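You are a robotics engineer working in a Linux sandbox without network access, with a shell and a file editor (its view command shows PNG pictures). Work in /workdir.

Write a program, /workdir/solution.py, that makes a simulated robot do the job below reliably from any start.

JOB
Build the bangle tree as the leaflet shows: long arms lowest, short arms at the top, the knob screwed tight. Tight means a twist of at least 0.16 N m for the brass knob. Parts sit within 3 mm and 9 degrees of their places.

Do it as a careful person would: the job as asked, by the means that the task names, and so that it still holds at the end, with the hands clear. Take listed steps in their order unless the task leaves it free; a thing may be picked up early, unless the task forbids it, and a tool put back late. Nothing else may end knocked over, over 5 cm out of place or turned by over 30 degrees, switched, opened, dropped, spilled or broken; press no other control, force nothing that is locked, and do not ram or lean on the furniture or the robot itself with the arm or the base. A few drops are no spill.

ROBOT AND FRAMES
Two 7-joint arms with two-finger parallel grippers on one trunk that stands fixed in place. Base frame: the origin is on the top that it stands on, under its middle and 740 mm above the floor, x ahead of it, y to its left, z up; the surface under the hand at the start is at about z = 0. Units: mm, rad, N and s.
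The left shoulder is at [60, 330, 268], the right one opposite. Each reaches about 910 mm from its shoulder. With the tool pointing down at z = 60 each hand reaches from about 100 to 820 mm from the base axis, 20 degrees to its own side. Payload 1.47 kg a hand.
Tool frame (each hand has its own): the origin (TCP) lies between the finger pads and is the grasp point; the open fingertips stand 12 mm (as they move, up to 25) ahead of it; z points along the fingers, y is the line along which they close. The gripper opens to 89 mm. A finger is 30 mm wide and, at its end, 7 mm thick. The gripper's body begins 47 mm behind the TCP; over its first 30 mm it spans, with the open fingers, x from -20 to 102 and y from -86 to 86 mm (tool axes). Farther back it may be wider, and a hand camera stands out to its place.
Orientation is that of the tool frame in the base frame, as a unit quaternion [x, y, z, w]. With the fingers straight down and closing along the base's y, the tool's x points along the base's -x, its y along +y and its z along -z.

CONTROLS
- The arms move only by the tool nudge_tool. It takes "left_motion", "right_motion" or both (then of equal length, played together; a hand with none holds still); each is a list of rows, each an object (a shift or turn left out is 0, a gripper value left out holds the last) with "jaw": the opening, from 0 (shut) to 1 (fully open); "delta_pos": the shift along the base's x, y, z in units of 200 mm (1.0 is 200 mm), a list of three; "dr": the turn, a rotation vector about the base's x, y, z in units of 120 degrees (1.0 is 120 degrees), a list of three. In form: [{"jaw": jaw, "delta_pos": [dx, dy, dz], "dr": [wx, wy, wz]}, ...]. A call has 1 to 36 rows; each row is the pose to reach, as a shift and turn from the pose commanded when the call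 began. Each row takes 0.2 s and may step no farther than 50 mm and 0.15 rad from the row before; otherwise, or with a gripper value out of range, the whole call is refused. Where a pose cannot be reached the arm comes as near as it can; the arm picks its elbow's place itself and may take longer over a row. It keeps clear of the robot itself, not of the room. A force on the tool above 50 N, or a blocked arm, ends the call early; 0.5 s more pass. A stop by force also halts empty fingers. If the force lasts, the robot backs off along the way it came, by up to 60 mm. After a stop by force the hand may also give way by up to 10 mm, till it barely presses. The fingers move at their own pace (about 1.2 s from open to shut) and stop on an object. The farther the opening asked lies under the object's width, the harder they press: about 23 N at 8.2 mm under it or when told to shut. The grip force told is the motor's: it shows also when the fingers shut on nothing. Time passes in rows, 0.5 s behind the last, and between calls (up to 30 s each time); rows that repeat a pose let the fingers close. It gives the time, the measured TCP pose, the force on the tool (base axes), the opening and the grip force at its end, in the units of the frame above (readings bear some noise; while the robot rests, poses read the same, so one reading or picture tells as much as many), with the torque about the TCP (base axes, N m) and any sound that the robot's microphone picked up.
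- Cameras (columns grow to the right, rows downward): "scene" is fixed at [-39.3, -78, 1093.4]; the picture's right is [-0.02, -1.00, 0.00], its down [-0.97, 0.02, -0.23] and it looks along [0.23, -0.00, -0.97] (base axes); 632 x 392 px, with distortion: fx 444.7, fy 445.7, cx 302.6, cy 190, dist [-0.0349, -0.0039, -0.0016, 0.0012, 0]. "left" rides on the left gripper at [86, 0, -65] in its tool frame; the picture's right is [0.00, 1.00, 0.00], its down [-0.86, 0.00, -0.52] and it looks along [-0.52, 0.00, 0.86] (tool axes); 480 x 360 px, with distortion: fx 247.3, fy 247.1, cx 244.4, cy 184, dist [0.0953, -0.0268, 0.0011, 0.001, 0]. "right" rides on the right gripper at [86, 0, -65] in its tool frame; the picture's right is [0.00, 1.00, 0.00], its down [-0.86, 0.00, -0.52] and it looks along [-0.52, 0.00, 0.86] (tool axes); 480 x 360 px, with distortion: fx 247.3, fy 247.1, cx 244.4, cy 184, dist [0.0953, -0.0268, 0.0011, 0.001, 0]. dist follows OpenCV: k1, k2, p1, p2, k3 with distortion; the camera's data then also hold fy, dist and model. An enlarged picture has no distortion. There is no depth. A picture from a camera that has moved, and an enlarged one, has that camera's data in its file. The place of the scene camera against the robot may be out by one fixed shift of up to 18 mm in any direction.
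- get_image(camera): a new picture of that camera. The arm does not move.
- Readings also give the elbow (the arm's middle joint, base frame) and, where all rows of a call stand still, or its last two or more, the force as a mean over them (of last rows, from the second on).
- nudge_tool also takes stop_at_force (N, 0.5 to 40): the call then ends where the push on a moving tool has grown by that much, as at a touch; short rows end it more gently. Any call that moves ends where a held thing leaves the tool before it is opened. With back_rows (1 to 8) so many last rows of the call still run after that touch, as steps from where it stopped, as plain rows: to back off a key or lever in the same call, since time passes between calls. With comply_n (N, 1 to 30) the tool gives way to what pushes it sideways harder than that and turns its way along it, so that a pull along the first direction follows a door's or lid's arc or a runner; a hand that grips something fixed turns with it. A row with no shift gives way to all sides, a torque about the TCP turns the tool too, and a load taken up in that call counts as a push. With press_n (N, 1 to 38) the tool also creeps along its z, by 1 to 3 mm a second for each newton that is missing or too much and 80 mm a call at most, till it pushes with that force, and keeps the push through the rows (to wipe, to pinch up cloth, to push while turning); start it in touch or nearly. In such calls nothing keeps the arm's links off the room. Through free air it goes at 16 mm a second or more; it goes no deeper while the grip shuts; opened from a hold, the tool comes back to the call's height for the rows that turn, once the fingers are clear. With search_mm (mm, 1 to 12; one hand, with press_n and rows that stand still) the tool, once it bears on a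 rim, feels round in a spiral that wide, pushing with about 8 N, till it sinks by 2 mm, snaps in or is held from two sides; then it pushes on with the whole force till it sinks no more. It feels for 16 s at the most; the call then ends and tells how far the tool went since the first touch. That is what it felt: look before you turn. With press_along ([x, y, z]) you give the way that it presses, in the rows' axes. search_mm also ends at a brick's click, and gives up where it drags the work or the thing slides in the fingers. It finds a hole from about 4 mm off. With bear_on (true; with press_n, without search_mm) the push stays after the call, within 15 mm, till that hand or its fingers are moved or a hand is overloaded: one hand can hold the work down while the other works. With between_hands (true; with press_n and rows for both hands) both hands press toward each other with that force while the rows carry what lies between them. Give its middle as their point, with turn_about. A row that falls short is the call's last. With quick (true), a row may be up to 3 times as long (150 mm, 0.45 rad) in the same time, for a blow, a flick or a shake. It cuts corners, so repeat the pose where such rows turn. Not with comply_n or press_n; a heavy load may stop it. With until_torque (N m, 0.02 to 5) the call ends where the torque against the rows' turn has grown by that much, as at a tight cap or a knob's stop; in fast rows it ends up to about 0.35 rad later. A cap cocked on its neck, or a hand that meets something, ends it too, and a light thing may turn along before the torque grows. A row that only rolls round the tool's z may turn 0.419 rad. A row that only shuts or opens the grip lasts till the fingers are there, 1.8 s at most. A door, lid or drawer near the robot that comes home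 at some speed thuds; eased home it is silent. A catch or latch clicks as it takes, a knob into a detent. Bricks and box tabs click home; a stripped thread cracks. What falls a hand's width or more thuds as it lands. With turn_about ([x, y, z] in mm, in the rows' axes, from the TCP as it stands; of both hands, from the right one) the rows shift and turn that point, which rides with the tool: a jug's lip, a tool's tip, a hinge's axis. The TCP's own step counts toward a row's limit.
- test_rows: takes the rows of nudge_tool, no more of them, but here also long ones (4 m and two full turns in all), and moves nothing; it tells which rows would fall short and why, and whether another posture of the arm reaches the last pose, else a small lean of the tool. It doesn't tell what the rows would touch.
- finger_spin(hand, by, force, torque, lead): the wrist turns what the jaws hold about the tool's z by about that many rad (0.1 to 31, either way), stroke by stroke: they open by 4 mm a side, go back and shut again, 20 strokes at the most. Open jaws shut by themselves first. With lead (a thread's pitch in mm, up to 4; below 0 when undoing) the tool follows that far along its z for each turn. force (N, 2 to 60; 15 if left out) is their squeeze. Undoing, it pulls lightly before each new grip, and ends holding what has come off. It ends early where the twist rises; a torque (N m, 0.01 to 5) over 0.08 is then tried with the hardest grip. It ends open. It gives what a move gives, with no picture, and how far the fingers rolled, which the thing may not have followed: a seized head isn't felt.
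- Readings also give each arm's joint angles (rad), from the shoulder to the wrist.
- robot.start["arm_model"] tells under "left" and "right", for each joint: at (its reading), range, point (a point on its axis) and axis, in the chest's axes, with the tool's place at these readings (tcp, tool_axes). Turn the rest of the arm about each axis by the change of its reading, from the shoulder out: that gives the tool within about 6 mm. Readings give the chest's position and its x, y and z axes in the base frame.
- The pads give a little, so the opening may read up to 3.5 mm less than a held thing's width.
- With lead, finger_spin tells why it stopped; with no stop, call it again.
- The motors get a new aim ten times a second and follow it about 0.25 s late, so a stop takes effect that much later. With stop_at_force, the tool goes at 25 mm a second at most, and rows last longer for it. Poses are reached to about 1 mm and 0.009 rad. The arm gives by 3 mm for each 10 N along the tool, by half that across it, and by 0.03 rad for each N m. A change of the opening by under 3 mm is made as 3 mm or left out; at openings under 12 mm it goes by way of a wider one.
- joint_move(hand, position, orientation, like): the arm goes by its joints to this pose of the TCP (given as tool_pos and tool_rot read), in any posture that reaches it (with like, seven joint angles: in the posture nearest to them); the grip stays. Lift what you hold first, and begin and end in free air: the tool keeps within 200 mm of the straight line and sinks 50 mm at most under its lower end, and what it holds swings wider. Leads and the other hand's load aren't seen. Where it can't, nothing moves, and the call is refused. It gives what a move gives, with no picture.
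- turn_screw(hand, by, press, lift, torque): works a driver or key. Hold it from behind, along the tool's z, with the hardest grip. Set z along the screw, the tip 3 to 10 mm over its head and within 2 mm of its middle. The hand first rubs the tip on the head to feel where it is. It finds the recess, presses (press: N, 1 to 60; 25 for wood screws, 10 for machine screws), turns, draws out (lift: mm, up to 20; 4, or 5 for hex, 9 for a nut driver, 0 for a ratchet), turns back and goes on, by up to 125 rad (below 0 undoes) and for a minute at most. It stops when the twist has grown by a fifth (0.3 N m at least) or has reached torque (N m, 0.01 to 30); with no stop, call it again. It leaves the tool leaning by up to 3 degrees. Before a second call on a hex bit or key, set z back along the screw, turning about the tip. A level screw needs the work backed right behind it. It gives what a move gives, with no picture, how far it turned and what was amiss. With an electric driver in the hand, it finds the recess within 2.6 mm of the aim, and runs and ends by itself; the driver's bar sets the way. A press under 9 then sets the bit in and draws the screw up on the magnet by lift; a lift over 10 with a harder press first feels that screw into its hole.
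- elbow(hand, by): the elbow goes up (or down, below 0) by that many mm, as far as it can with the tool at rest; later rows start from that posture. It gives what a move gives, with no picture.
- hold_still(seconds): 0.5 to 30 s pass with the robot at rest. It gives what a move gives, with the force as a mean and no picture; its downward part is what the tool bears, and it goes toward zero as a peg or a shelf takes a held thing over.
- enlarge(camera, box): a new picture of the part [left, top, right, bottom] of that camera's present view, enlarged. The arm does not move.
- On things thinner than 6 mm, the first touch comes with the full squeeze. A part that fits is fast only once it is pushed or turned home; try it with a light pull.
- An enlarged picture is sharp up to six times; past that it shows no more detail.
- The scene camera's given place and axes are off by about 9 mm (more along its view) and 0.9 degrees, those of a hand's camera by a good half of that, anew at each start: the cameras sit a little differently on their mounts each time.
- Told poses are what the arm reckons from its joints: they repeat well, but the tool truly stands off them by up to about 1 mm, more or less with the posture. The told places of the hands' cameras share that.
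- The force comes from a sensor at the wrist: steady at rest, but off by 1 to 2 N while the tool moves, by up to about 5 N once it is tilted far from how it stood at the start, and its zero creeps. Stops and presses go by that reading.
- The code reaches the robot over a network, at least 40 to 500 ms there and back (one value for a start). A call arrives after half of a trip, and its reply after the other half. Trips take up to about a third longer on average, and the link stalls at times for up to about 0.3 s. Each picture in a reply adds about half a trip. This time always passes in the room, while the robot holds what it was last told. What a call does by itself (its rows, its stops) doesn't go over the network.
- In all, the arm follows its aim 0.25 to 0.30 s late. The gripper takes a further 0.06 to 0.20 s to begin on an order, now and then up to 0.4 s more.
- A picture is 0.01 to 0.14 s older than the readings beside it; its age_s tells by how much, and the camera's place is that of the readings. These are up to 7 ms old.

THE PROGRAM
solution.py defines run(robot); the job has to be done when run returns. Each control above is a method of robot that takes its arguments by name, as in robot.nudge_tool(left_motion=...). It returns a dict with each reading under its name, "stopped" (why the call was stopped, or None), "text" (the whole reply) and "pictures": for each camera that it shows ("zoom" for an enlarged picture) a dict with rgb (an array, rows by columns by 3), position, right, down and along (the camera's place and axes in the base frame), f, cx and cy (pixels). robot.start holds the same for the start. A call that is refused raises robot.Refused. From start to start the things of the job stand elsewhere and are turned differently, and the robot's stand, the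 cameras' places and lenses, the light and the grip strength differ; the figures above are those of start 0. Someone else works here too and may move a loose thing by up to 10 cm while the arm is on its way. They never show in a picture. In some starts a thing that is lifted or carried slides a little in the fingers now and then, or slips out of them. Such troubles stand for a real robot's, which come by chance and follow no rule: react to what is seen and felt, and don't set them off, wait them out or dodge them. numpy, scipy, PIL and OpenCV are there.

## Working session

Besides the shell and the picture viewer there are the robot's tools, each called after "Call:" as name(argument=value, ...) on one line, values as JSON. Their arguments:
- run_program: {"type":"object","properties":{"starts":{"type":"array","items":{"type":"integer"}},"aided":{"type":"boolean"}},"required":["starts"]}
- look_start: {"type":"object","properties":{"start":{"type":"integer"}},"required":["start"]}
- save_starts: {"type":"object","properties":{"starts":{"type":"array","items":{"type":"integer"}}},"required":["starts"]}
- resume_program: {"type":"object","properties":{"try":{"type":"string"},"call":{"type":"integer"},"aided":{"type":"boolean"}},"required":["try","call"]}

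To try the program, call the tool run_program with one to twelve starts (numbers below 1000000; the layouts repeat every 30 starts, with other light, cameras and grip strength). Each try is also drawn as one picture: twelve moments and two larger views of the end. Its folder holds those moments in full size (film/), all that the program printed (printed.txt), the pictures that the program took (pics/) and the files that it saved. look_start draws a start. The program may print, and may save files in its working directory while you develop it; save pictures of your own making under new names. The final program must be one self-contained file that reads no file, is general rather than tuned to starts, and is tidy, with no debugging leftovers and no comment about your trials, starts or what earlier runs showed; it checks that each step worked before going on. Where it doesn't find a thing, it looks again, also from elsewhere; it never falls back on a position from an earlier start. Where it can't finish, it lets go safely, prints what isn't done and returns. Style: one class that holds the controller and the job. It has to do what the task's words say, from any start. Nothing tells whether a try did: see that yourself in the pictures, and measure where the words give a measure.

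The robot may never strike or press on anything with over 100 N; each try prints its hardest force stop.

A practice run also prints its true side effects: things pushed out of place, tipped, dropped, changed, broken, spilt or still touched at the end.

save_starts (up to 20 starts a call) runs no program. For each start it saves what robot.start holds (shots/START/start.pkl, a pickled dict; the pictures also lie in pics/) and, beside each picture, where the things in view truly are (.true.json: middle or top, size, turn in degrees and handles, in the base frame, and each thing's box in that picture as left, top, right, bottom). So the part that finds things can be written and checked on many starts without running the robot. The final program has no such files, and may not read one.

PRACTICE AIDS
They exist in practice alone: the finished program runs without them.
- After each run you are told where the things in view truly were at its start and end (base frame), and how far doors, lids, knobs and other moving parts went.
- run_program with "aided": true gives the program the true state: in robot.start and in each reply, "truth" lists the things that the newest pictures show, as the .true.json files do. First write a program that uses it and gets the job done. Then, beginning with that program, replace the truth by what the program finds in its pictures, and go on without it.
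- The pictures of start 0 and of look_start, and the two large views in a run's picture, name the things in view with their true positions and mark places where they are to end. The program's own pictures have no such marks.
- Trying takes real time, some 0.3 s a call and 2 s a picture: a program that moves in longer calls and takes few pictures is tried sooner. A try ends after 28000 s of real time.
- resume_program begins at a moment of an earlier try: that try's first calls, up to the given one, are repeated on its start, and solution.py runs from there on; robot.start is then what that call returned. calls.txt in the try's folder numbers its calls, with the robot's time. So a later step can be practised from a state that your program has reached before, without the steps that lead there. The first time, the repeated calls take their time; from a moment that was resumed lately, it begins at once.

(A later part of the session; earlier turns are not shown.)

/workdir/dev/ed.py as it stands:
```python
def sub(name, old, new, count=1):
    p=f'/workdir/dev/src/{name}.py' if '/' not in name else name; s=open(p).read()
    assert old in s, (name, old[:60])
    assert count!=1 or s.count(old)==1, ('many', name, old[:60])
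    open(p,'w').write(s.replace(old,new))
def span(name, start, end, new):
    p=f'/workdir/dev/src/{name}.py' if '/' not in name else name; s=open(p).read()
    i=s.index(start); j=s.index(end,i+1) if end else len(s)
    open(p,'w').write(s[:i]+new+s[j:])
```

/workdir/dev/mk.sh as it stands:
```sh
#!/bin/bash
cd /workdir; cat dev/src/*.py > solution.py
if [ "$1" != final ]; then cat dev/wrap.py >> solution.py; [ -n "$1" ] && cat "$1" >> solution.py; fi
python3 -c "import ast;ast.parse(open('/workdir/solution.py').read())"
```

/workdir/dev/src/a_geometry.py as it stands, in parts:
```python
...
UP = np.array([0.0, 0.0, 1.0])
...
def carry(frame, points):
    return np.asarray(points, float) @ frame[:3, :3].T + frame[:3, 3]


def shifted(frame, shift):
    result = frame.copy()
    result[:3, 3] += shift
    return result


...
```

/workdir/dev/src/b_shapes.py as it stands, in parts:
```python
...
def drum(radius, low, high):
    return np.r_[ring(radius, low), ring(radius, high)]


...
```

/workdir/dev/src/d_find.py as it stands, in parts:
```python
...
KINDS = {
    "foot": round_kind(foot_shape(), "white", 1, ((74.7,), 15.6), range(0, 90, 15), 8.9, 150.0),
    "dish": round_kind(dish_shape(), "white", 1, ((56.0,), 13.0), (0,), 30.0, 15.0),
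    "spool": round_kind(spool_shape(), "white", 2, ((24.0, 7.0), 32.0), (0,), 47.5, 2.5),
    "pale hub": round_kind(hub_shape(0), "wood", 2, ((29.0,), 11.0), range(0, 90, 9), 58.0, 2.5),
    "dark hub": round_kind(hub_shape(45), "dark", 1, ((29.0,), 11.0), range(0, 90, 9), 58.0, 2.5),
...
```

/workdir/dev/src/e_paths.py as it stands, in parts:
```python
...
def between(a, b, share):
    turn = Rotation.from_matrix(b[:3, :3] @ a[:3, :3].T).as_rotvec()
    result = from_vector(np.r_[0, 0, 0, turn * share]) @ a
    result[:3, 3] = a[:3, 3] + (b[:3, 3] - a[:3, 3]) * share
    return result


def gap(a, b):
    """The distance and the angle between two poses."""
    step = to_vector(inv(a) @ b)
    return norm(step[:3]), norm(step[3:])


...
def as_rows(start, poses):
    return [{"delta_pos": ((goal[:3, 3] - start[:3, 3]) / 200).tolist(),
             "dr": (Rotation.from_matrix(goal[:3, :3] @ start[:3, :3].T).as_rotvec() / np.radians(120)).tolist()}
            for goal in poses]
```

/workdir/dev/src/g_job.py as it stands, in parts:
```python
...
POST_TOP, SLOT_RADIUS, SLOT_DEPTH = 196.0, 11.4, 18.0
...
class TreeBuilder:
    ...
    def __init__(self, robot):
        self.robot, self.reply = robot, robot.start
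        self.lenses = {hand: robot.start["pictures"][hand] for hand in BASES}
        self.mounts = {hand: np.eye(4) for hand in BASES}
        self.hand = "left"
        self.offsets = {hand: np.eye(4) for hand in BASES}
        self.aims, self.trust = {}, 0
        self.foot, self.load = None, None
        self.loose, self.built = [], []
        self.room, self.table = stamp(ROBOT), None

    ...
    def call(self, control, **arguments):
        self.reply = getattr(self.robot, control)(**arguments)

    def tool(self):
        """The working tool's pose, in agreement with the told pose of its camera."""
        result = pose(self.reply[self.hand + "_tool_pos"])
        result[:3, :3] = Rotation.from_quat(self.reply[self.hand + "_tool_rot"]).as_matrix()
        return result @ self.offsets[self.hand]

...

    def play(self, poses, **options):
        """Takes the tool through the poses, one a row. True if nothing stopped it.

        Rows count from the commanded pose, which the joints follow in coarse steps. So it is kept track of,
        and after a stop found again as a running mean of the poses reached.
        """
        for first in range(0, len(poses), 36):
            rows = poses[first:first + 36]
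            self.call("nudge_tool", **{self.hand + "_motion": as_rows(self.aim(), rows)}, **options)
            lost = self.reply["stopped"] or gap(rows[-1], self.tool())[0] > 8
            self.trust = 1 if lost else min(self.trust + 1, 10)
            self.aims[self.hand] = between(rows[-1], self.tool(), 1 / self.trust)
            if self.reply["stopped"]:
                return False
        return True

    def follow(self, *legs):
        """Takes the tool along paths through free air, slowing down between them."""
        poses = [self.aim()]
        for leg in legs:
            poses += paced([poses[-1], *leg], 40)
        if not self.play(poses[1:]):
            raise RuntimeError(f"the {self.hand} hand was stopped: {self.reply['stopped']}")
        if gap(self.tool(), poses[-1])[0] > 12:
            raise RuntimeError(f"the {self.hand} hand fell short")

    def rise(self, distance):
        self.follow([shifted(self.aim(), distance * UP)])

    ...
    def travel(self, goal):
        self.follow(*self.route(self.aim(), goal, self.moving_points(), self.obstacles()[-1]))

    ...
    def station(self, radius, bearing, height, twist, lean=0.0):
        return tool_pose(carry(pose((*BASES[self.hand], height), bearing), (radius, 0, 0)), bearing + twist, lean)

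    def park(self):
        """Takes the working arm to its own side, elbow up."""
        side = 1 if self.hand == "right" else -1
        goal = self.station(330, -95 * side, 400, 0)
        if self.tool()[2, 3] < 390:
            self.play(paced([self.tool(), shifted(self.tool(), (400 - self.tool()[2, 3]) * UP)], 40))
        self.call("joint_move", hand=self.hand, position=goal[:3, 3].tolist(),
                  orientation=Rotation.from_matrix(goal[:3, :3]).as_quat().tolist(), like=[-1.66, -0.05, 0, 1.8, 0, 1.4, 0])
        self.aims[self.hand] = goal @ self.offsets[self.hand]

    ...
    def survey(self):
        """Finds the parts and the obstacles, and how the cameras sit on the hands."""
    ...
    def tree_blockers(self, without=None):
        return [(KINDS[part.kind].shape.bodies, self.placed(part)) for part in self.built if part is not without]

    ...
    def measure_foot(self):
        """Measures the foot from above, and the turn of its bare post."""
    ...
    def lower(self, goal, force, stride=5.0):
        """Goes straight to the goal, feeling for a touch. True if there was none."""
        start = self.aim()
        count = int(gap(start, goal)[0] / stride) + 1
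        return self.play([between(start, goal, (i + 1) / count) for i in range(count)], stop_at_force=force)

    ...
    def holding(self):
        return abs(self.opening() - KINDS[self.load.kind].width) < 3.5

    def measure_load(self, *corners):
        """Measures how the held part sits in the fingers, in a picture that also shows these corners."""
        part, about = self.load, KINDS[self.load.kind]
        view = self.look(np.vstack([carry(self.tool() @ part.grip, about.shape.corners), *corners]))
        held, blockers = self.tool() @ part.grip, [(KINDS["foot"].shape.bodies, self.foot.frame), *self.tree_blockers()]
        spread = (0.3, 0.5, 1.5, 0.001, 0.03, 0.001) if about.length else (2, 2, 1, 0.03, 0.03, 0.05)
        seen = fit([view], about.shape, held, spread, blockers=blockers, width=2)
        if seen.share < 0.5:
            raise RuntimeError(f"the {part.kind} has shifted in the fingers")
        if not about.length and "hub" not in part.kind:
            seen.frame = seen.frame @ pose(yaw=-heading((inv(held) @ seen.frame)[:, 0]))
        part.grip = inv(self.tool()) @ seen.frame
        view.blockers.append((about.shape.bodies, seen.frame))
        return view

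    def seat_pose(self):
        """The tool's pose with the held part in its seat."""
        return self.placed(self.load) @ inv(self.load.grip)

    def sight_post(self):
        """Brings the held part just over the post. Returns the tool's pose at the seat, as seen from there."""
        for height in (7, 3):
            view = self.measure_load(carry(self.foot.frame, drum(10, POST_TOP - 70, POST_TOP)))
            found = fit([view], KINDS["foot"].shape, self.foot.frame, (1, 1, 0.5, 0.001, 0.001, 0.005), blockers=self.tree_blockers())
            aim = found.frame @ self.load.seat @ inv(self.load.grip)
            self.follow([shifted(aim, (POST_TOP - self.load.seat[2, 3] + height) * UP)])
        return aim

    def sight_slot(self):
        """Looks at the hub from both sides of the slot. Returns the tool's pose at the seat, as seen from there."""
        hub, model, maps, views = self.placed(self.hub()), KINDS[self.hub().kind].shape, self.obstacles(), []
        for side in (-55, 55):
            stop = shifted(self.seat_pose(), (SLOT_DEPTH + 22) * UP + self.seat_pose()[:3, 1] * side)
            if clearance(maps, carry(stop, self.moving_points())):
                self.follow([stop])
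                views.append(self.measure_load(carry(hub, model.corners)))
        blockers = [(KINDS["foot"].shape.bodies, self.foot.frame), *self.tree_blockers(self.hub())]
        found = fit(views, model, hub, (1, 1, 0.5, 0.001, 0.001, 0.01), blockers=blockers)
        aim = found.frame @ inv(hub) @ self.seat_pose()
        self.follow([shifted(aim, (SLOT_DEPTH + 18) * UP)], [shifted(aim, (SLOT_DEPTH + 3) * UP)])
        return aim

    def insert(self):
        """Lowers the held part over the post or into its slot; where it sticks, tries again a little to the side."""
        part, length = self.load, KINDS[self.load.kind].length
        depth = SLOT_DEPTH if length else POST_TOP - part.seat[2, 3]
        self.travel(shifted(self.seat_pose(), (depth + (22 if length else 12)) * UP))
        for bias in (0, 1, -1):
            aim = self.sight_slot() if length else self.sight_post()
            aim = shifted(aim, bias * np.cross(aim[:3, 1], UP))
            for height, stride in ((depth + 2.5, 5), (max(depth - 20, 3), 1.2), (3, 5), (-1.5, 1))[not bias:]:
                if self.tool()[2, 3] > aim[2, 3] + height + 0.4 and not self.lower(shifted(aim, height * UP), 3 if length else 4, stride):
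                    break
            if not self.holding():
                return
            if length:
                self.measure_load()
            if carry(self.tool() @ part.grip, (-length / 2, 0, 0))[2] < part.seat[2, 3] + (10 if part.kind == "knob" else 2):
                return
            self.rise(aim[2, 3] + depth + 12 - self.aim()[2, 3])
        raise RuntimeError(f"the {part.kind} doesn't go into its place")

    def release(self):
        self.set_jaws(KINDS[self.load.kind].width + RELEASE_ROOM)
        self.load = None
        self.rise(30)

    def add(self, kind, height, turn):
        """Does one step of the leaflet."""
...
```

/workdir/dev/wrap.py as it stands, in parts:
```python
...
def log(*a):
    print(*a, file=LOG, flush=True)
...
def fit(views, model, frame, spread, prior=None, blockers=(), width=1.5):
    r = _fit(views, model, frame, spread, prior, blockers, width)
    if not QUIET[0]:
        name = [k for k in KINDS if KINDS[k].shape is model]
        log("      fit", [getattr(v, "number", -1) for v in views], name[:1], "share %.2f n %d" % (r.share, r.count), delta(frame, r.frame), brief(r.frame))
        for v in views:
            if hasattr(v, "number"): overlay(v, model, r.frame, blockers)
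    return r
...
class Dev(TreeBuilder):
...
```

```bash
cd /workdir; grep -E "^STEP|plan|RECOVER|STOP|stopped|not in reach|^wall" runs/021_start0/log.txt | sed 's/ \+/ /g; s/([a-z]* hand): the force.*//' | cut -c1-150 | head -90
```

```text
STEP ('dish', 16, 0) t 128.6 call 53
 plan dish right cost 2.1 take [432.1 -247.3 43.0|75.0 40.0 180.0] give [307.2 -59.1 59.0|72.6 40.0 180.0] cpu 1.0
 t165.2 r nudge 5 [308.2 -55.9 58.7|72.8 40.2 -179.8] F [-0.2 0.3 0.5] o 32.0 j3 2.2 j7 -0.6 e 468 stopped in row 4 
STEP ('pale hub', 56, 0) t 173.5 call 78
 plan pale hub right cost 1.4 take [312.7 -223.4 28.2|19.1 40.0 180.0] give [315.6 -73.7 84.2|-2.4 40.0 180.0] cpu 0.5
 t208.7 r nudge 5 [315.6 -73.0 83.9|-2.8 40.1 179.5] F [-0.4 -0.3 0.4] o 57.5 j3 2.1 j7 0.1 e 491 stopped in row 5 
STEP ('long arm', 60, 0) t 215.8 call 103
 plan long arm right cost 1.7 take [391.7 70.8 29.9|3.2 12.0 180.0] give [356.0 -107.5 89.9|-32.1 12.0 180.0] cpu 0.5
STEP ('long arm', 60, 0) t 256.7 call 130
 plan long arm right cost 3.1 take [453.4 -18.9 31.7|66.9 -30.0 180.0] give [245.7 -39.8 91.7|-31.1 -30.0 180.0] cpu 0.4
 t290.2 r nudge 5 [247.5 -38.1 91.6|-31.4 -29.4 179.9] F [0. 0.1 0.8] o 8.0 j3 2.5 j7 2.3 e 563 stopped in row 5 
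STEP ('long arm', 60, 0) t 300.0 call 157
 plan long arm right cost 3.2 take [470.6 154.0 29.9|4.0 12.0 180.0] give [336.6 -19.2 89.9|57.7 12.0 180.0] cpu 0.3
 t327.6 r nudge 15 [338.1 -18.4 105.9|57.6 12.5 -179.6] F [-0.5 -1.1 0.1] o 8.0 j3 1.4 j7 0.4 e 492 stopped in row 6 
 t345.2 r nudge 5 [337.2 -18.3 89.7|57.9 11.8 -179.9] F [0.4 0.2 1. ] o 8.0 j3 1.4 j7 0.4 e 489 stopped in row 5 
STEP ('long arm', 60, 0) t 354.7 call 195
 not in reach ['[266.8 -127.9 91.7|57.8 -30.0 180.0]']
 not in reach ['[540.0 239.4 29.9|170.7 12.0 180.0]']
 not in reach ['[535.2 240.2 31.4|170.7 24.0 180.0]']
 plan long arm right cost 12.2 take [544.8 238.6 31.7|-9.3 -30.0 180.0] give [270.0 -122.8 91.7|57.8 -30.0 180.0] cpu 0.3
STEP ('spool', 78, 0) t 415.1 call 230
 plan spool right cost 7.2 take [554.9 -422.8 29.0|-75.0 32.0 180.0] give [312.9 -76.5 107.0|-17.4 32.0 180.0] cpu 1.3
STEP ('dark hub', 110, 45) t 459.4 call 255
 plan dark hub right cost 2.1 take [256.3 -391.3 28.1|-38.7 32.0 180.0] give [311.3 -78.7 138.1|-32.3 32.0 180.0] cpu 0.4
 t492.7 r nudge 5 [311.1 -77.9 138.1|-32.5 32.4 180.0] F [ 0.1 -0.2 0.5] o 57.2 j3 -1.5 j7 1.3 e 515 stopped in row 5 
STEP ('medium arm', 114, 45) t 499.8 call 280
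 plan medium arm right cost 1.2 take [125.9 61.7 27.2|17.7 0.0 180.0] give [359.2 -59.7 141.2|12.3 0.0 180.0] cpu 0.6
 t532.4 r nudge 5 [360.5 -59.1 141.5|12.4 0.6 180.0] F [0.4 0.3 0.1] o 8.0 j3 -1.3 j7 0.8 e 550 stopped in row 5 
STEP ('medium arm', 114, 45) t 542.0 call 307
 plan medium arm right cost 2.4 take [419.8 253.9 30.4|64.5 -15.0 180.0] give [317.5 -137.9 144.4|102.9 -15.0 180.0] cpu 0.3
STEP ('medium arm', 114, 45) t 584.3 call 334
 plan medium arm right cost 3.0 take [320.3 291.9 30.4|21.0 -15.0 180.0] give [237.9 -89.5 144.4|13.9 -15.0 180.0] cpu 0.2
 t616.7 r nudge 5 [238.9 -88.0 146.1|13.9 -14.9 179.9] F [ 0.3 -0.6 0.7] o 8.0 j3 -0.4 j7 1.2 e 530 stopped in row 4 
STEP ('medium arm', 114, 45) t 626.3 call 361
 plan medium arm right cost 4.0 take [128.1 -6.0 27.2|-1.0 0.0 180.0] give [288.9 -15.8 141.2|103.6 0.0 180.0] cpu 0.0
 t655.2 r nudge 15 [289.2 -14.0 157.1|103.4 0.3 -179.9] F [ 0.6 -0.5 0.1] o 8.0 j3 -1.0 j7 -0.6 e 556 stopped in row 6 
 t671.1 r nudge 15 [289.3 -15.2 150.0|103.0 0.8 -179.7] F [ 0.3 1. -0.9] o 8.0 j3 -1.0 j7 -0.6 e 559 stopped in row 11 
STEP ('spool', 132, 0) t 699.4 call 412
 plan spool right cost 7.5 take [226.8 -265.5 28.6|30.0 24.0 180.0] give [309.8 -69.2 160.6|27.8 24.0 180.0] cpu 0.6
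 t732.0 r nudge 5 [310.1 -67.4 161.3|27.8 23.4 179.8] F [ 0.7 -0.3 0.8] o 47.5 j3 -0.9 j7 0.2 e 558 stopped in row 5 
STEP ('pale hub', 164, 0) t 738.7 call 437
 not in reach ['[304.1 -66.5 191.1|-107.2 -20.0 -180.0]']
 plan pale hub left cost 3.1 take [113.4 -204.7 27.1|-46.4 -20.0 180.0] give [300.5 -66.4 191.1|-77.2 -20.0 180.0] cpu 0.4
 t784.3 l nudge 5 [301.4 -65.3 191.1|-77.1 -20.2 179.9] F [-0.1 0. 0.2] o 57.2 j3 1.9 j7 0.0 e 540 stopped in row 5 
STEP ('short arm', 168, 0) t 791.5 call 467
 plan short arm left cost 1.4 take [358.3 154.7 27.2|47.6 0.0 180.0] give [353.3 -103.7 195.2|-32.1 0.0 180.0] cpu 0.7
STEP ('short arm', 168, 0) t 837.6 call 494
 plan short arm left cost 1.4 take [239.5 74.1 27.2|-28.6 0.0 180.0] give [270.6 -121.9 195.2|-122.4 0.0 180.0] cpu 0.4
 t871.7 l nudge 5 [270.9 -121.8 194.5|-122.6 0.3 179.9] F [0.4 0.5 0.3] o 8.0 j3 2.0 j7 -1.2 e 542 stopped in row 5 
STEP ('short arm', 168, 0) t 881.4 call 521
 plan short arm right cost 2.8 take [249.3 210.4 27.2|38.1 0.0 180.0] give [333.4 -21.9 195.2|57.7 0.0 180.0] cpu 0.3
 t925.3 r nudge 5 [333.6 -23.7 194.3|57.3 0.8 -179.6] F [ 1.3 -0.1 1.3] o 8.0 j3 1.9 j7 0.3 e 523 stopped in row 5 
STEP ('short arm', 168, 0) t 935.0 call 551
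 not in reach ['[193.0 281.5 29.9|5.6 12.0 180.0]']
 not in reach ['[200.0 282.2 31.7|-174.4 -30.0 180.0]']
 not in reach ['[242.8 -35.5 199.4|147.3 24.0 180.0]']
 not in reach ['[200.0 282.2 31.7|-174.4 -30.0 180.0]']
 not in reach ['[256.9 -44.6 197.9|147.3 12.0 180.0]']
RECOVER RuntimeError: no way found to take the short arm to its place
STEP ('short arm', 168, 0) t 943.0 call 560
 not in reach ['[193.0 281.5 29.9|5.6 12.0 180.0]']
 not in reach ['[242.8 -35.5 199.4|147.3 24.0 180.0]']
 not in reach ['[200.0 282.2 31.7|-174.4 -30.0 180.0]']
 not in reach ['[200.0 282.2 31.7|-174.4 -30.0 180.0]']
 not in reach ['[256.9 -44.6 197.9|147.3 12.0 180.0]']
RECOVER RuntimeError: no way found to take the short arm to its place
STEP ('short arm', 168, 0) t 950.4 call 571
 not in reach ['[193.0 281.5 29.9|5.6 12.0 180.0]']
 not in reach ['[242.8 -35.5 199.4|147.3 24.0 180.0]']
 not in reach ['[200.0 282.2 31.7|-174.4 -30.0 180.0]']
 not in reach ['[200.0 282.2 31.7|-174.4 -30.0 180.0]']
 not in reach ['[256.9 -44.6 197.9|147.3 12.0 180.0]']
RECOVER RuntimeError: no way found to take the short arm to its place
STEP ('short arm', 168, 0) t 956.2 call 582
 not in reach ['[193.0 281.5 29.9|5.6 12.0 180.0]']
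 not in reach ['[242.8 -35.5 199.4|147.3 24.0 180.0]']
 not in reach ['[200.0 282.2 31.7|-174.4 -30.0 180.0]']
 not in reach ['[200.0 282.2 31.7|-174.4 -30.0 180.0]']
 not in reach ['[256.9 -44.6 197.9|147.3 12.0 180.0]']
RECOVER RuntimeError: no way found to take the short arm to its place
STEP ('short arm', 168, 0) t 962.2 call 593
 not in reach ['[193.0 281.5 29.9|5.6 12.0 180.0]']
 not in reach ['[242.8 -35.5 199.4|147.3 24.0 180.0]']
 not in reach ['[200.0 282.2 31.7|-174.4 -30.0 180.0]']
 not in reach ['[200.0 282.2 31.7|-174.4 -30.0 180.0]']
 not in reach ['[256.9 -44.6 197.9|147.3 12.0 180.0]']
RECOVER RuntimeError: no way found to take the short arm to its place
wall 1405 cpu 94 {'nudge_tool': [281, 824.1], 'joint_move': [24, 45.5], 'hold_still': [103, 151.5], 'enlarge': [103, 123.1], 'test_rows': [93, 167.9]}
```

View /workdir/runs/021_start0/film.png

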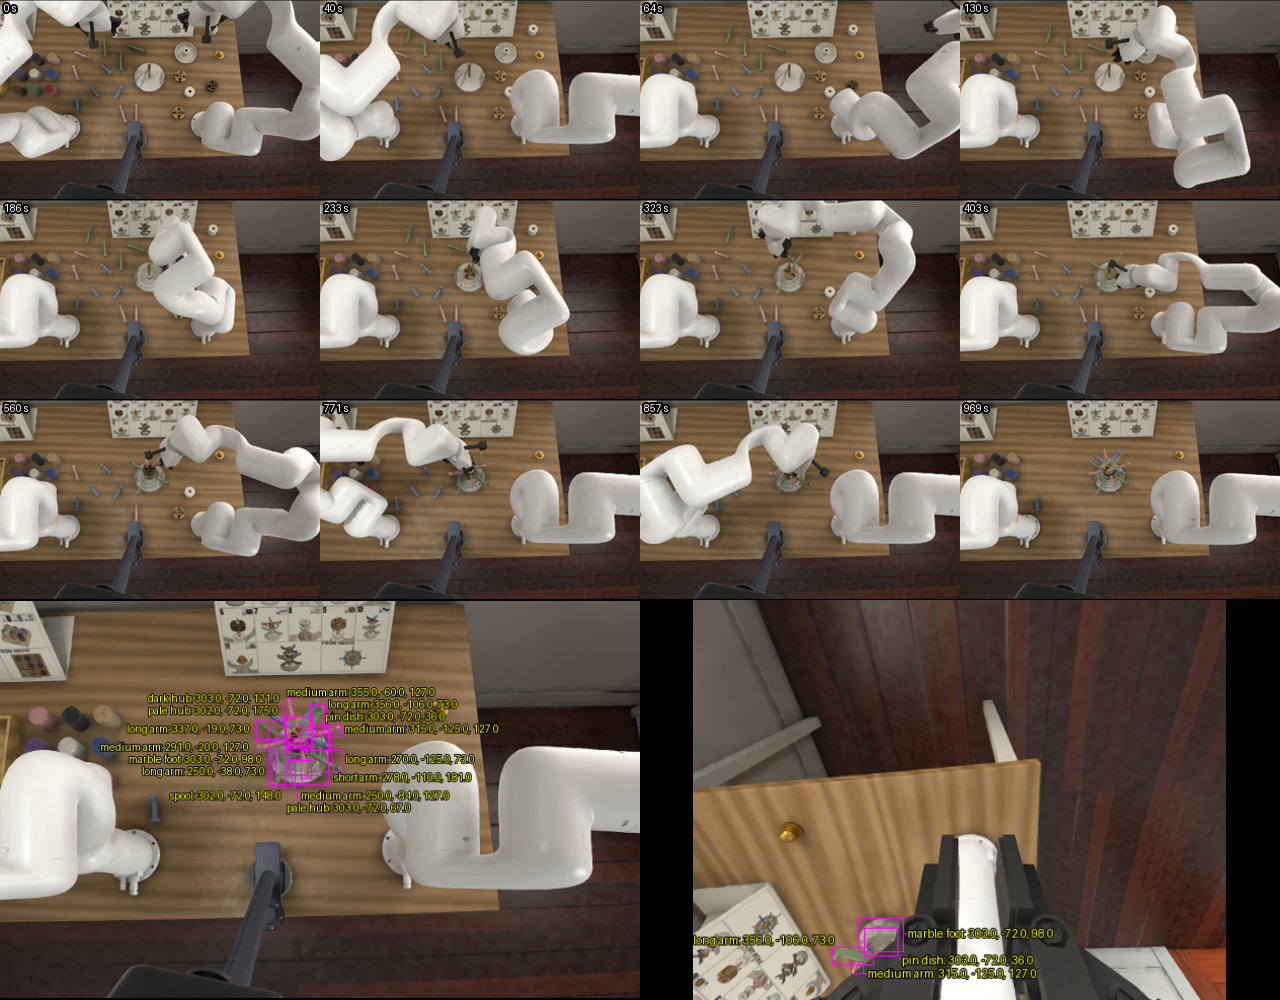

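```bash
cd /workdir; f=runs/021_start0/log.txt; show(){ awk -v a="$1" -v b="$2" '$0~"t"a" "{p=1} p{print} $0~"t"b" "{exit}' $f | sed 's/ \+/ /g; s/([a-z]* hand): the force.*//; s/-0\.0\b/0/g; s/\b0\.0\b/0/g; s/0\.00/0/g; s/nudge //; s/j3.* e [0-9]*//' | cut -c1-130; }; grep -n "" $f | sed -n '/call 157/,/call 195/p' | cut -d: -f2- | sed 's/ \+/ /g; s/([a-z]* hand): the force.*//; s/-0\.0\b/0/g; s/\b0\.0\b/0/g; s/0\.00/0/g; s/nudge //; s/j3.* e [0-9]*//' | cut -c1-120 | sed -n '7,48p'; echo; sed -n '/call 361/,/call 412/p' $f | sed 's/ \+/ /g; s/([a-z]* hand): the force.*//; s/-0\.0\b/0/g; s/\b0\.0\b/0/g; s/0\.00/0/g; s/nudge //; s/j3.* e [0-9]*//' | cut -c1-120 | sed -n '7,66p'
```

```text
 t308.6 r 3 [469.4 154.0 64.8|4.2 11.7 -179.9] F [ 0. -0.1 0.1] o 22.0  
 off [-0.3 0.56 -0.07] 0.34 deg
 t310.7 r 7 [469.6 153.6 29.5|4.2 12.1 -179.9] F [ 0.2 -0.1 -0.2] o 22.0  
 off [-0.1 0.16 -0.37] 0.23 deg
 t312.3 r 1 [469.8 153.8 29.8|4.2 12.0 -179.9] F [ 0. -0.1 0. ] o 8.0  
 t316.8 r 18 [337.4 -19.3 129.3|57.6 12.0 179.9] F [0. 0. 0.] o 8.0  
 off [ 0.7 -0.16 0.07] 0.13 deg
 t318.4 r 4 [291.0 10.4 129.5|57.6 12.0 179.9] F [ 0.3 -0.2 -0.1] o 8.0  
 off [0.79 0.15 0.27] 0.13 deg
 fit [35] ['long arm'] share 0.85 n 102 (-0.29 -0.61 0.30|-0.09 -0.28 0.04) [290.0 8.7 100.7|57.6 -0.2 -0.1]
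 t321.7 r 5 [383.9 -47.7 129.3|57.4 12.1 -180.0] F [-0.1 0. 0.3] o 8.0  
 off [1.04 0.19 0.48] 0.30 deg
 fit [36] ['long arm'] share 0.89 n 110 (-0.28 -0.05 -0.17|-0.04 0.10 0.02) [382.7 -50.1 99.9|57.6 -0.1 -0.1]
 fit [35, 36] ['pale hub'] share 0.91 n 701 (0.69 -0.54 0.85|0.01 0.04 -0.13) [303.0 -73.4 56.9|57.6 0 0]
 t325.6 r 7 [338.3 -17.9 110.9|57.6 12.3 -179.6] F [0. 0.1 0.1] o 8.0  
 off [ 0.78 0.13 -0.03] 0.29 deg
 t327.6 r 15 [338.1 -18.4 105.9|57.6 12.5 -179.6] F [-0.5 -1.1 0.1] o 8.0  stopped in row 6 
 off [ 0.58 -0.37 12.97] 0.34 deg
 fit [37] ['long arm'] share 0.80 n 109 (-0.41 -0.06 -0.44|-0.05 0.37 -0.03) [336.8 -20.7 76.4|57.6 0.6 0.1]
 t330.5 r 3 [337.9 -17.6 120.4|57.6 12.3 -179.6] F [ 0.3 -0.3 -0.2] o 8.0  
 off [-0. 0.4 0.45] 0.16 deg
 t332.1 r 4 [289.6 11.5 129.9|57.6 11.7 -179.8] F [ 0.2 -0.2 0. ] o 8.0  
 off [-0.55 0.1 0.12] 0.17 deg
 fit [38] ['long arm'] share 0.87 n 105 (0.20 0.09 0.20|-0.03 -0.15 0.03) [289.5 9.0 100.6|57.5 -0.2 -0.1]
 t335.4 r 5 [383.2 -47.9 129.4|57.5 11.7 -179.8] F [0.2 0.7 0.1] o 8.0  
 off [ 0.14 -0.21 0.25] 0.26 deg
 fit [39] ['long arm'] share 0.80 n 104 (-0.11 -0.06 -0.09|-0.01 -0.06 -0.01) [382.4 -50.1 99.7|57.5 -0.3 -0.1]
 fit [38, 39] ['pale hub'] share 0.89 n 685 (0.71 -0.67 0.89|0 0.05 0.02) [303.1 -73.5 56.9|57.7 0 0]
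 t339.4 r 7 [337.4 -17.7 110.8|57.9 11.8 -179.9] F [0.3 0. 0.1] o 8.0  
 off [-0.13 0.12 -0.49] 0.35 deg
 t343.1 r 15 [337.5 -18.1 92.9|57.9 11.8 -179.9] F [ 0.1 0.3 -0.1] o 8.0  
 off [ 0.5 0.57 -0.39] 0.35 deg
 t345.2 r 5 [337.2 -18.3 89.7|57.9 11.8 -179.9] F [0.4 0.2 1. ] o 8.0  stopped in row 5 
 off [0.2 0.37 0.91] 0.35 deg
 fit [40] ['long arm'] share 0.77 n 99 (-0.12 0.05 0.21|-0.04 0.67 -0.08) [336.5 -20.8 60.4|57.9 0.5 -0.2]
 t347.9 r 1 [337.5 -18.3 89.6|57.9 11.9 -179.9] F [0.4 0.2 0.3] o 17.2  
 t349.3 r 3 [337.3 -19.2 119.8|57.9 11.9 180.0] F [ 0.4 0. -0.3] o 17.2  
 off [-0.1 -0.9 0.2] 0.11 deg
 t353.5 r 15 [348.6 -89.7 215.4|-20.0 8.5 -179.9] F [ 0.3 -0.2 0. ] o 17.2  
 off [-1.09 1.06 -0.54] 0.52 deg
 fit [41] ['foot'] share 0.72 n 332 (-0.06 -1.21 0.59|-0.05 0.06 0.04) [302.1 -73.1 0.6|57.6 0.1 -0.1]
 fit [41] ['pale hub'] share 0.80 n 235 (-0.27 0.24 -0.84|0.46 0.10 0.10) [301.7 -72.5 55.2|57.8 0.1 0.5]

 t635.2 r 3 [128.0 -5.0 62.4|-0.5 0.1 179.9] F [ 0.9 -0.2 -0.1] o 22.0  
 off [1.25 1.07 0.18] 0.10 deg
 t637.6 r 8 [127.5 -5.0 27.0|-0.4 0.1 179.9] F [ 0.4 -0.3 -0.2] o 22.0  
 off [ 0.75 1.07 -0.22] 0.16 deg
 t639.1 r 1 [127.6 -5.1 27.0|-0.4 0.1 179.9] F [ 0.4 -0.2 0. ] o 8.0  
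 t644.5 r 23 [290.4 -13.9 180.4|103.3 0 -179.8] F [ 0.3 -0.3 0. ] o 8.0  
 off [1.66 1.06 0.1 ] 0.32 deg
 t646.1 r 4 [236.6 -27.4 180.5|103.3 0 -179.9] F [ 0.8 0. -0.4] o 8.0  
 off [1.32 0.48 0.2 ] 0.29 deg
 fit [71] ['medium arm'] share 0.90 n 78 (-0.23 -0.65 -0.19|-0.04 -0.18 0.01) [237.3 -34.5 153.9|103.4 -0.3 0.1]
 t649.4 r 5 [343.0 -1.2 180.5|103.5 0.2 -179.9] F [ 0.2 -0.1 0. ] o 8.0  
 off [1.53 0.7 0.06] 0.12 deg
 fit [72] ['medium arm'] share 0.79 n 70 (0.04 -0.02 0.01|-0.03 -0.06 0.01) [344.5 -7.9 153.6|103.5 0 0]
 fit [71, 72] ['dark hub'] share 0.88 n 526 (0.33 0.31 0.95|0.03 0.01 -0.23) [303.1 -73.1 111.0|13.4 0 0]
 t653.3 r 7 [289.3 -14.2 162.2|103.4 0.3 -179.9] F [ 0.4 -0.4 0. ] o 8.0  
 off [ 0.76 0.21 -0.17] 0.10 deg
 t655.2 r 15 [289.2 -14.0 157.1|103.4 0.3 -179.9] F [ 0.6 -0.5 0.1] o 8.0  stopped in row 6 
 off [ 0.66 0.41 12.73] 0.10 deg
 fit [73] ['medium arm'] share 0.96 n 78 (0.46 0.16 0.41|0.02 -0.17 0.06) [291.3 -20.1 131.3|103.5 -0.1 0.1]
 t658.2 r 3 [289.1 -13.5 171.9|103.5 0.3 -179.9] F [ 0.4 -0.1 -0.4] o 8.0  
 off [-0.3 0.3 0.49] 0 deg
 t659.8 r 4 [235.1 -27.8 180.2|103.5 0.4 -180.0] F [ 0.5 -0.2 -0.2] o 8.0  
 off [0.3 0.17 0.15] 0.05 deg
 fit [74] ['medium arm'] share 0.92 n 79 (-0.22 -0.16 -0.19|-0.03 -0.01 -0.02) [237.3 -34.4 153.6|103.5 -0.2 0]
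 t663.2 r 5 [342.3 -1.9 180.2|103.4 0.5 -179.8] F [ 0.5 -0.5 0. ] o 8.0  
 off [0.78 0.23 0.09] 0.16 deg
 fit [75] ['medium arm'] share 0.79 n 63 (0.43 0.14 0.45|0.01 -0.34 0.04) [343.5 -8.2 154.7|103.6 -0.4 0.2]
 fit [74, 75] ['dark hub'] share 0.90 n 540 (0.38 0.37 1.00|0.04 0.03 -0.71) [303.1 -73.1 111.0|12.9 0 0]
 t667.1 r 7 [289.1 -14.3 161.9|103.0 0.8 -179.8] F [ 0.6 -0.1 -0.1] o 8.0  
 off [-0.18 0.33 0.11] 0.25 deg
 t668.1 r 1 [289.0 -15.5 161.7|103.0 0.8 -179.8] F [ 0.5 0. -0.3] o 8.0  
 off [-0.5 0.1 0.41] 0.25 deg
 t671.1 r 15 [289.3 -15.2 150.0|103.0 0.8 -179.7] F [ 0.3 1. -0.9] o 8.0  stopped in row 11 
 off [-0.2 0.4 6.21] 0.29 deg
 fit [76] ['medium arm'] share 0.95 n 77 (0.27 0.01 0.28|0.01 -0.03 0.02) [291.5 -21.4 124.7|103.0 -0.1 0.2]
 t674.2 r 3 [289.4 -15.5 170.9|102.9 0.8 -179.7] F [ 0.4 0. -0.8] o 8.0  
 off [-0.1 -0.2 0.14] 0.16 deg
 t675.8 r 4 [235.0 -29.0 180.1|103.3 0.7 -179.8] F [ 0.8 -0.3 -0.1] o 8.0  
 off [ 0.16 -0.68 0.62] 0.23 deg
 fit [77] ['medium arm'] share 0.90 n 75 (-0.39 -0.15 -0.39|-0.04 0.08 -0.03) [237.4 -35.2 154.2|103.5 0.1 -0.5]
 t679.1 r 5 [342.0 -2.5 180.0|103.4 0.8 179.9] F [ 0.7 -0.2 -0.3] o 8.0  
 off [ 0.36 -0.18 0.26] 0.22 deg
 fit [78] ['medium arm'] share 0.78 n 62 (0.26 0.13 0.26|0.01 -0.18 0.03) [343.8 -8.6 154.3|103.6 -0.1 -0.1]
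 fit [77, 78] ['dark hub'] share 0.89 n 540 (0.18 -0.28 1.05|0.07 -0.03 -0.71) [303.1 -73.7 111.1|12.9 0 0.1]
 t683.1 r 7 [289.1 -15.8 161.7|102.5 0.9 179.9] F [ 0.2 -0.3 -0.1] o 8.0  
 off [-0.13 -0.45 -0.01] 0.33 deg
 t684.1 r 1 [288.8 -14.4 161.8|102.5 0.9 179.9] F [ 0.3 -0.5 -0.6] o 8.0  
 off [-0.21 -0.03 0.59] 0.33 deg
 t687.9 r 15 [288.9 -14.4 143.5|102.5 0.9 179.9] F [ 0.7 -0.5 -0.2] o 8.0  
 off [-0.11 -0.03 -0.21] 0.33 deg
 t689.7 r 5 [289.1 -13.7 140.3|102.5 1.0 179.8] F [0.3 0.1 2.3] o 8.0  
 off [0.09 0.67 1.09] 0.39 deg
 fit [79] ['medium arm'] share 0.94 n 76 (0.25 0.06 0.23|0.01 -0.01 -0.01) [290.8 -20.3 114.9|102.6 0 -0.2]
 t692.5 r 1 [288.9 -14.2 139.1|103.1 1.0 179.9] F [ 0.7 -0.3 -0.1] o 17.2  
 t693.9 r 3 [289.2 -15.0 169.4|103.1 1.0 179.9] F [ 0.8 -0.1 -0.5] o 17.2  
 off [ 0.38 -0.32 0.15] 0.40 deg
 t698.2 r 16 [350.0 -54.8 243.1|20.1 8.1 -179.9] F [ 0.6 -0.4 0. ] o 17.2  
 off [0.06 0.66 0.19] 0.14 deg
 fit [80] ['foot'] share 0.81 n 266 (0.71 -0.18 0.61|-0.04 0 0.01) [302.0 -73.3 0.6|57.8 0 0]
 fit [80] ['dark hub'] share 0.84 n 182 (-0.44 -0.01 -0.53|0.01 0.46 -0.51) [301.1 -73.4 109.5|13.1 0.5 0]
```

```bash
cd /workdir; grep -m2 "stopped in row 6" runs/021_start0/log.txt | cut -c100-500; python3 - <<'E'
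import sys; sys.path.insert(0,'/workdir/dev')
from ed import *
span('g_job','    def play(self, poses, **options):','    def follow(self, *legs):','''    def force(self):
        return np.array(self.reply[self.hand + "_contact_force"])

    def play(self, poses, **options):
        """Takes the tool through the poses, one a row. True if nothing stopped it.

        Rows count from the commanded pose, which the joints follow only roughly. So it is kept track of as
        a running mean of the poses reached.
        """
        for first in range(0, len(poses), 36):
            rows = poses[first:first + 36]
            self.call("nudge_tool", **{self.hand + "_motion": as_rows(self.aim(), rows)}, **options)
            self.aims[self.hand] = between(rows[-1], self.tool(), 1.0 if self.reply["stopped"] else 0.5)
            if self.reply["stopped"]:
                return False
        return True

''')
sub('g_job','        self.aims, self.trust = {}, 0\n','        self.aims = {}\n')
sub('g_job','spread = (0.3, 0.5, 1.5, 0.001, 0.03, 0.001)','spread = (0.08, 0.5, 1.5, 0.001, 0.03, 0.001)')
span('g_job','    def insert(self):','    def release(self):','''    def press_down(self, goal, stride):
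        """Goes down to the goal, and after each touch gives way to what pushes sideways. True if it got there."""
        rest = self.force()
        for _ in range(3):
            if self.lower(goal, 3, stride):
                return True
            if not self.holding():
                break
            push = (self.force() - rest) * (1, 1, 0)
            self.play([shifted(self.aim(), 0.6 * push / max(norm(push), 1) + UP)])
            goal, stride = shifted(self.aim(), (goal[2, 3] - self.aim()[2, 3]) * UP), min(stride, 2)
        return False

    def insert(self):
        """Lowers the held part over the post or into its slot; where it sticks, tries again a little to the side."""
        part, length = self.load, KINDS[self.load.kind].length
        depth = SLOT_DEPTH if length else POST_TOP - part.seat[2, 3]
        lowest = 11 if part.kind == "knob" else 3
        self.travel(shifted(self.seat_pose(), (depth + (22 if length else 12)) * UP))
        for bias in (0, 0.9, -0.9):
            aim = self.sight_slot() if length else self.sight_post()
            aim = shifted(aim, bias * np.cross(aim[:3, 1], UP))
            self.follow([shifted(aim, (depth + 1.5) * UP)])
            stages = [(depth - 20, 1.2), (lowest, 5)] if depth > 30 else [(lowest, 1.2)]
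            if all(self.press_down(shifted(self.aim(), (aim[2, 3] + height - self.aim()[2, 3]) * UP), stride) for height, stride in stages):
                self.lower(shifted(self.aim(), -(lowest + 1.5) * UP), 4, 1)
            if not self.holding():
                return
            if length:
                self.measure_load()
            if carry(self.tool() @ part.grip, (-length / 2, 0, 0))[2] < part.seat[2, 3] + lowest - 0.7:
                return
            self.rise(aim[2, 3] + depth + 12 - self.aim()[2, 3])
        raise RuntimeError(f"the {part.kind} doesn't go into its place")

''')
sub('g_job','''        for height in (7, 3):
            view = self.measure_load(carry(self.foot.frame, drum(10, POST_TOP - 70, POST_TOP)))
            found = fit([view], KINDS["foot"].shape, self.foot.frame, (1, 1, 0.5, 0.001, 0.001, 0.005), blockers=self.tree_blockers())
            aim = found.frame @ self.load.seat @ inv(self.load.grip)
            self.follow([shifted(aim, (POST_TOP - self.load.seat[2, 3] + height) * UP)])
''','''        for height in (8, 4):
            view = self.measure_load(carry(self.foot.frame, drum(10, POST_TOP - 70, POST_TOP)))
            found = fit([view], KINDS["foot"].shape, self.foot.frame, (1, 1, 0.5, 0.001, 0.001, 0.005), blockers=self.tree_blockers())
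            aim = found.frame @ self.load.seat @ inv(self.load.grip)
            self.follow([shifted(aim, (POST_TOP - self.load.seat[2, 3] + height) * UP)])
''')
sub('g_job','[shifted(aim, (SLOT_DEPTH + 3) * UP)])','[shifted(aim, (SLOT_DEPTH + 5) * UP)])')
sub('g_job','''        goal = self.station(330, -95 * side, 400, 0)
''','''        goal = self.station(330, -95 * side, 400, 0)
        if gap(self.tool(), goal)[0] < 10:
            return
''')
E
cat > dev/job_probe.py <<'E'
def JOB(d):
    d.park(); d.hand = "right"; d.survey(); d.measure_foot()
    pickle.dump(d.foot.frame, open("foot.pkl", "wb"))
    d.add("knob", 186, 0)
def screw_down(self):
    for i in range(4):
        self.call("finger_spin", hand=self.hand, by=31, force=20, torque=0.22, lead=1.0)
        log("SPIN", self.reply["stopped"], self.reply[self.hand + "_moment"], [k for k in self.reply if not k.startswith(("left", "right", "chest"))], self.reply["text"][:600] if i == 0 else "")
        self.aims[self.hand] = self.tool()
        if self.reply["stopped"]: break
Dev.screw_down = screw_down
E
dev/mk.sh dev/job_probe.py
```

```text
 492 stopped in row 6 (right hand): the force on the tool changed by as much as was asked; the commanded pose now lies on the row's line, as far along as the tool got
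 e 556 stopped in row 6 (right hand): the force on the tool changed by as much as was asked; the commanded pose now lies on the row's line, as far along as the tool got
```

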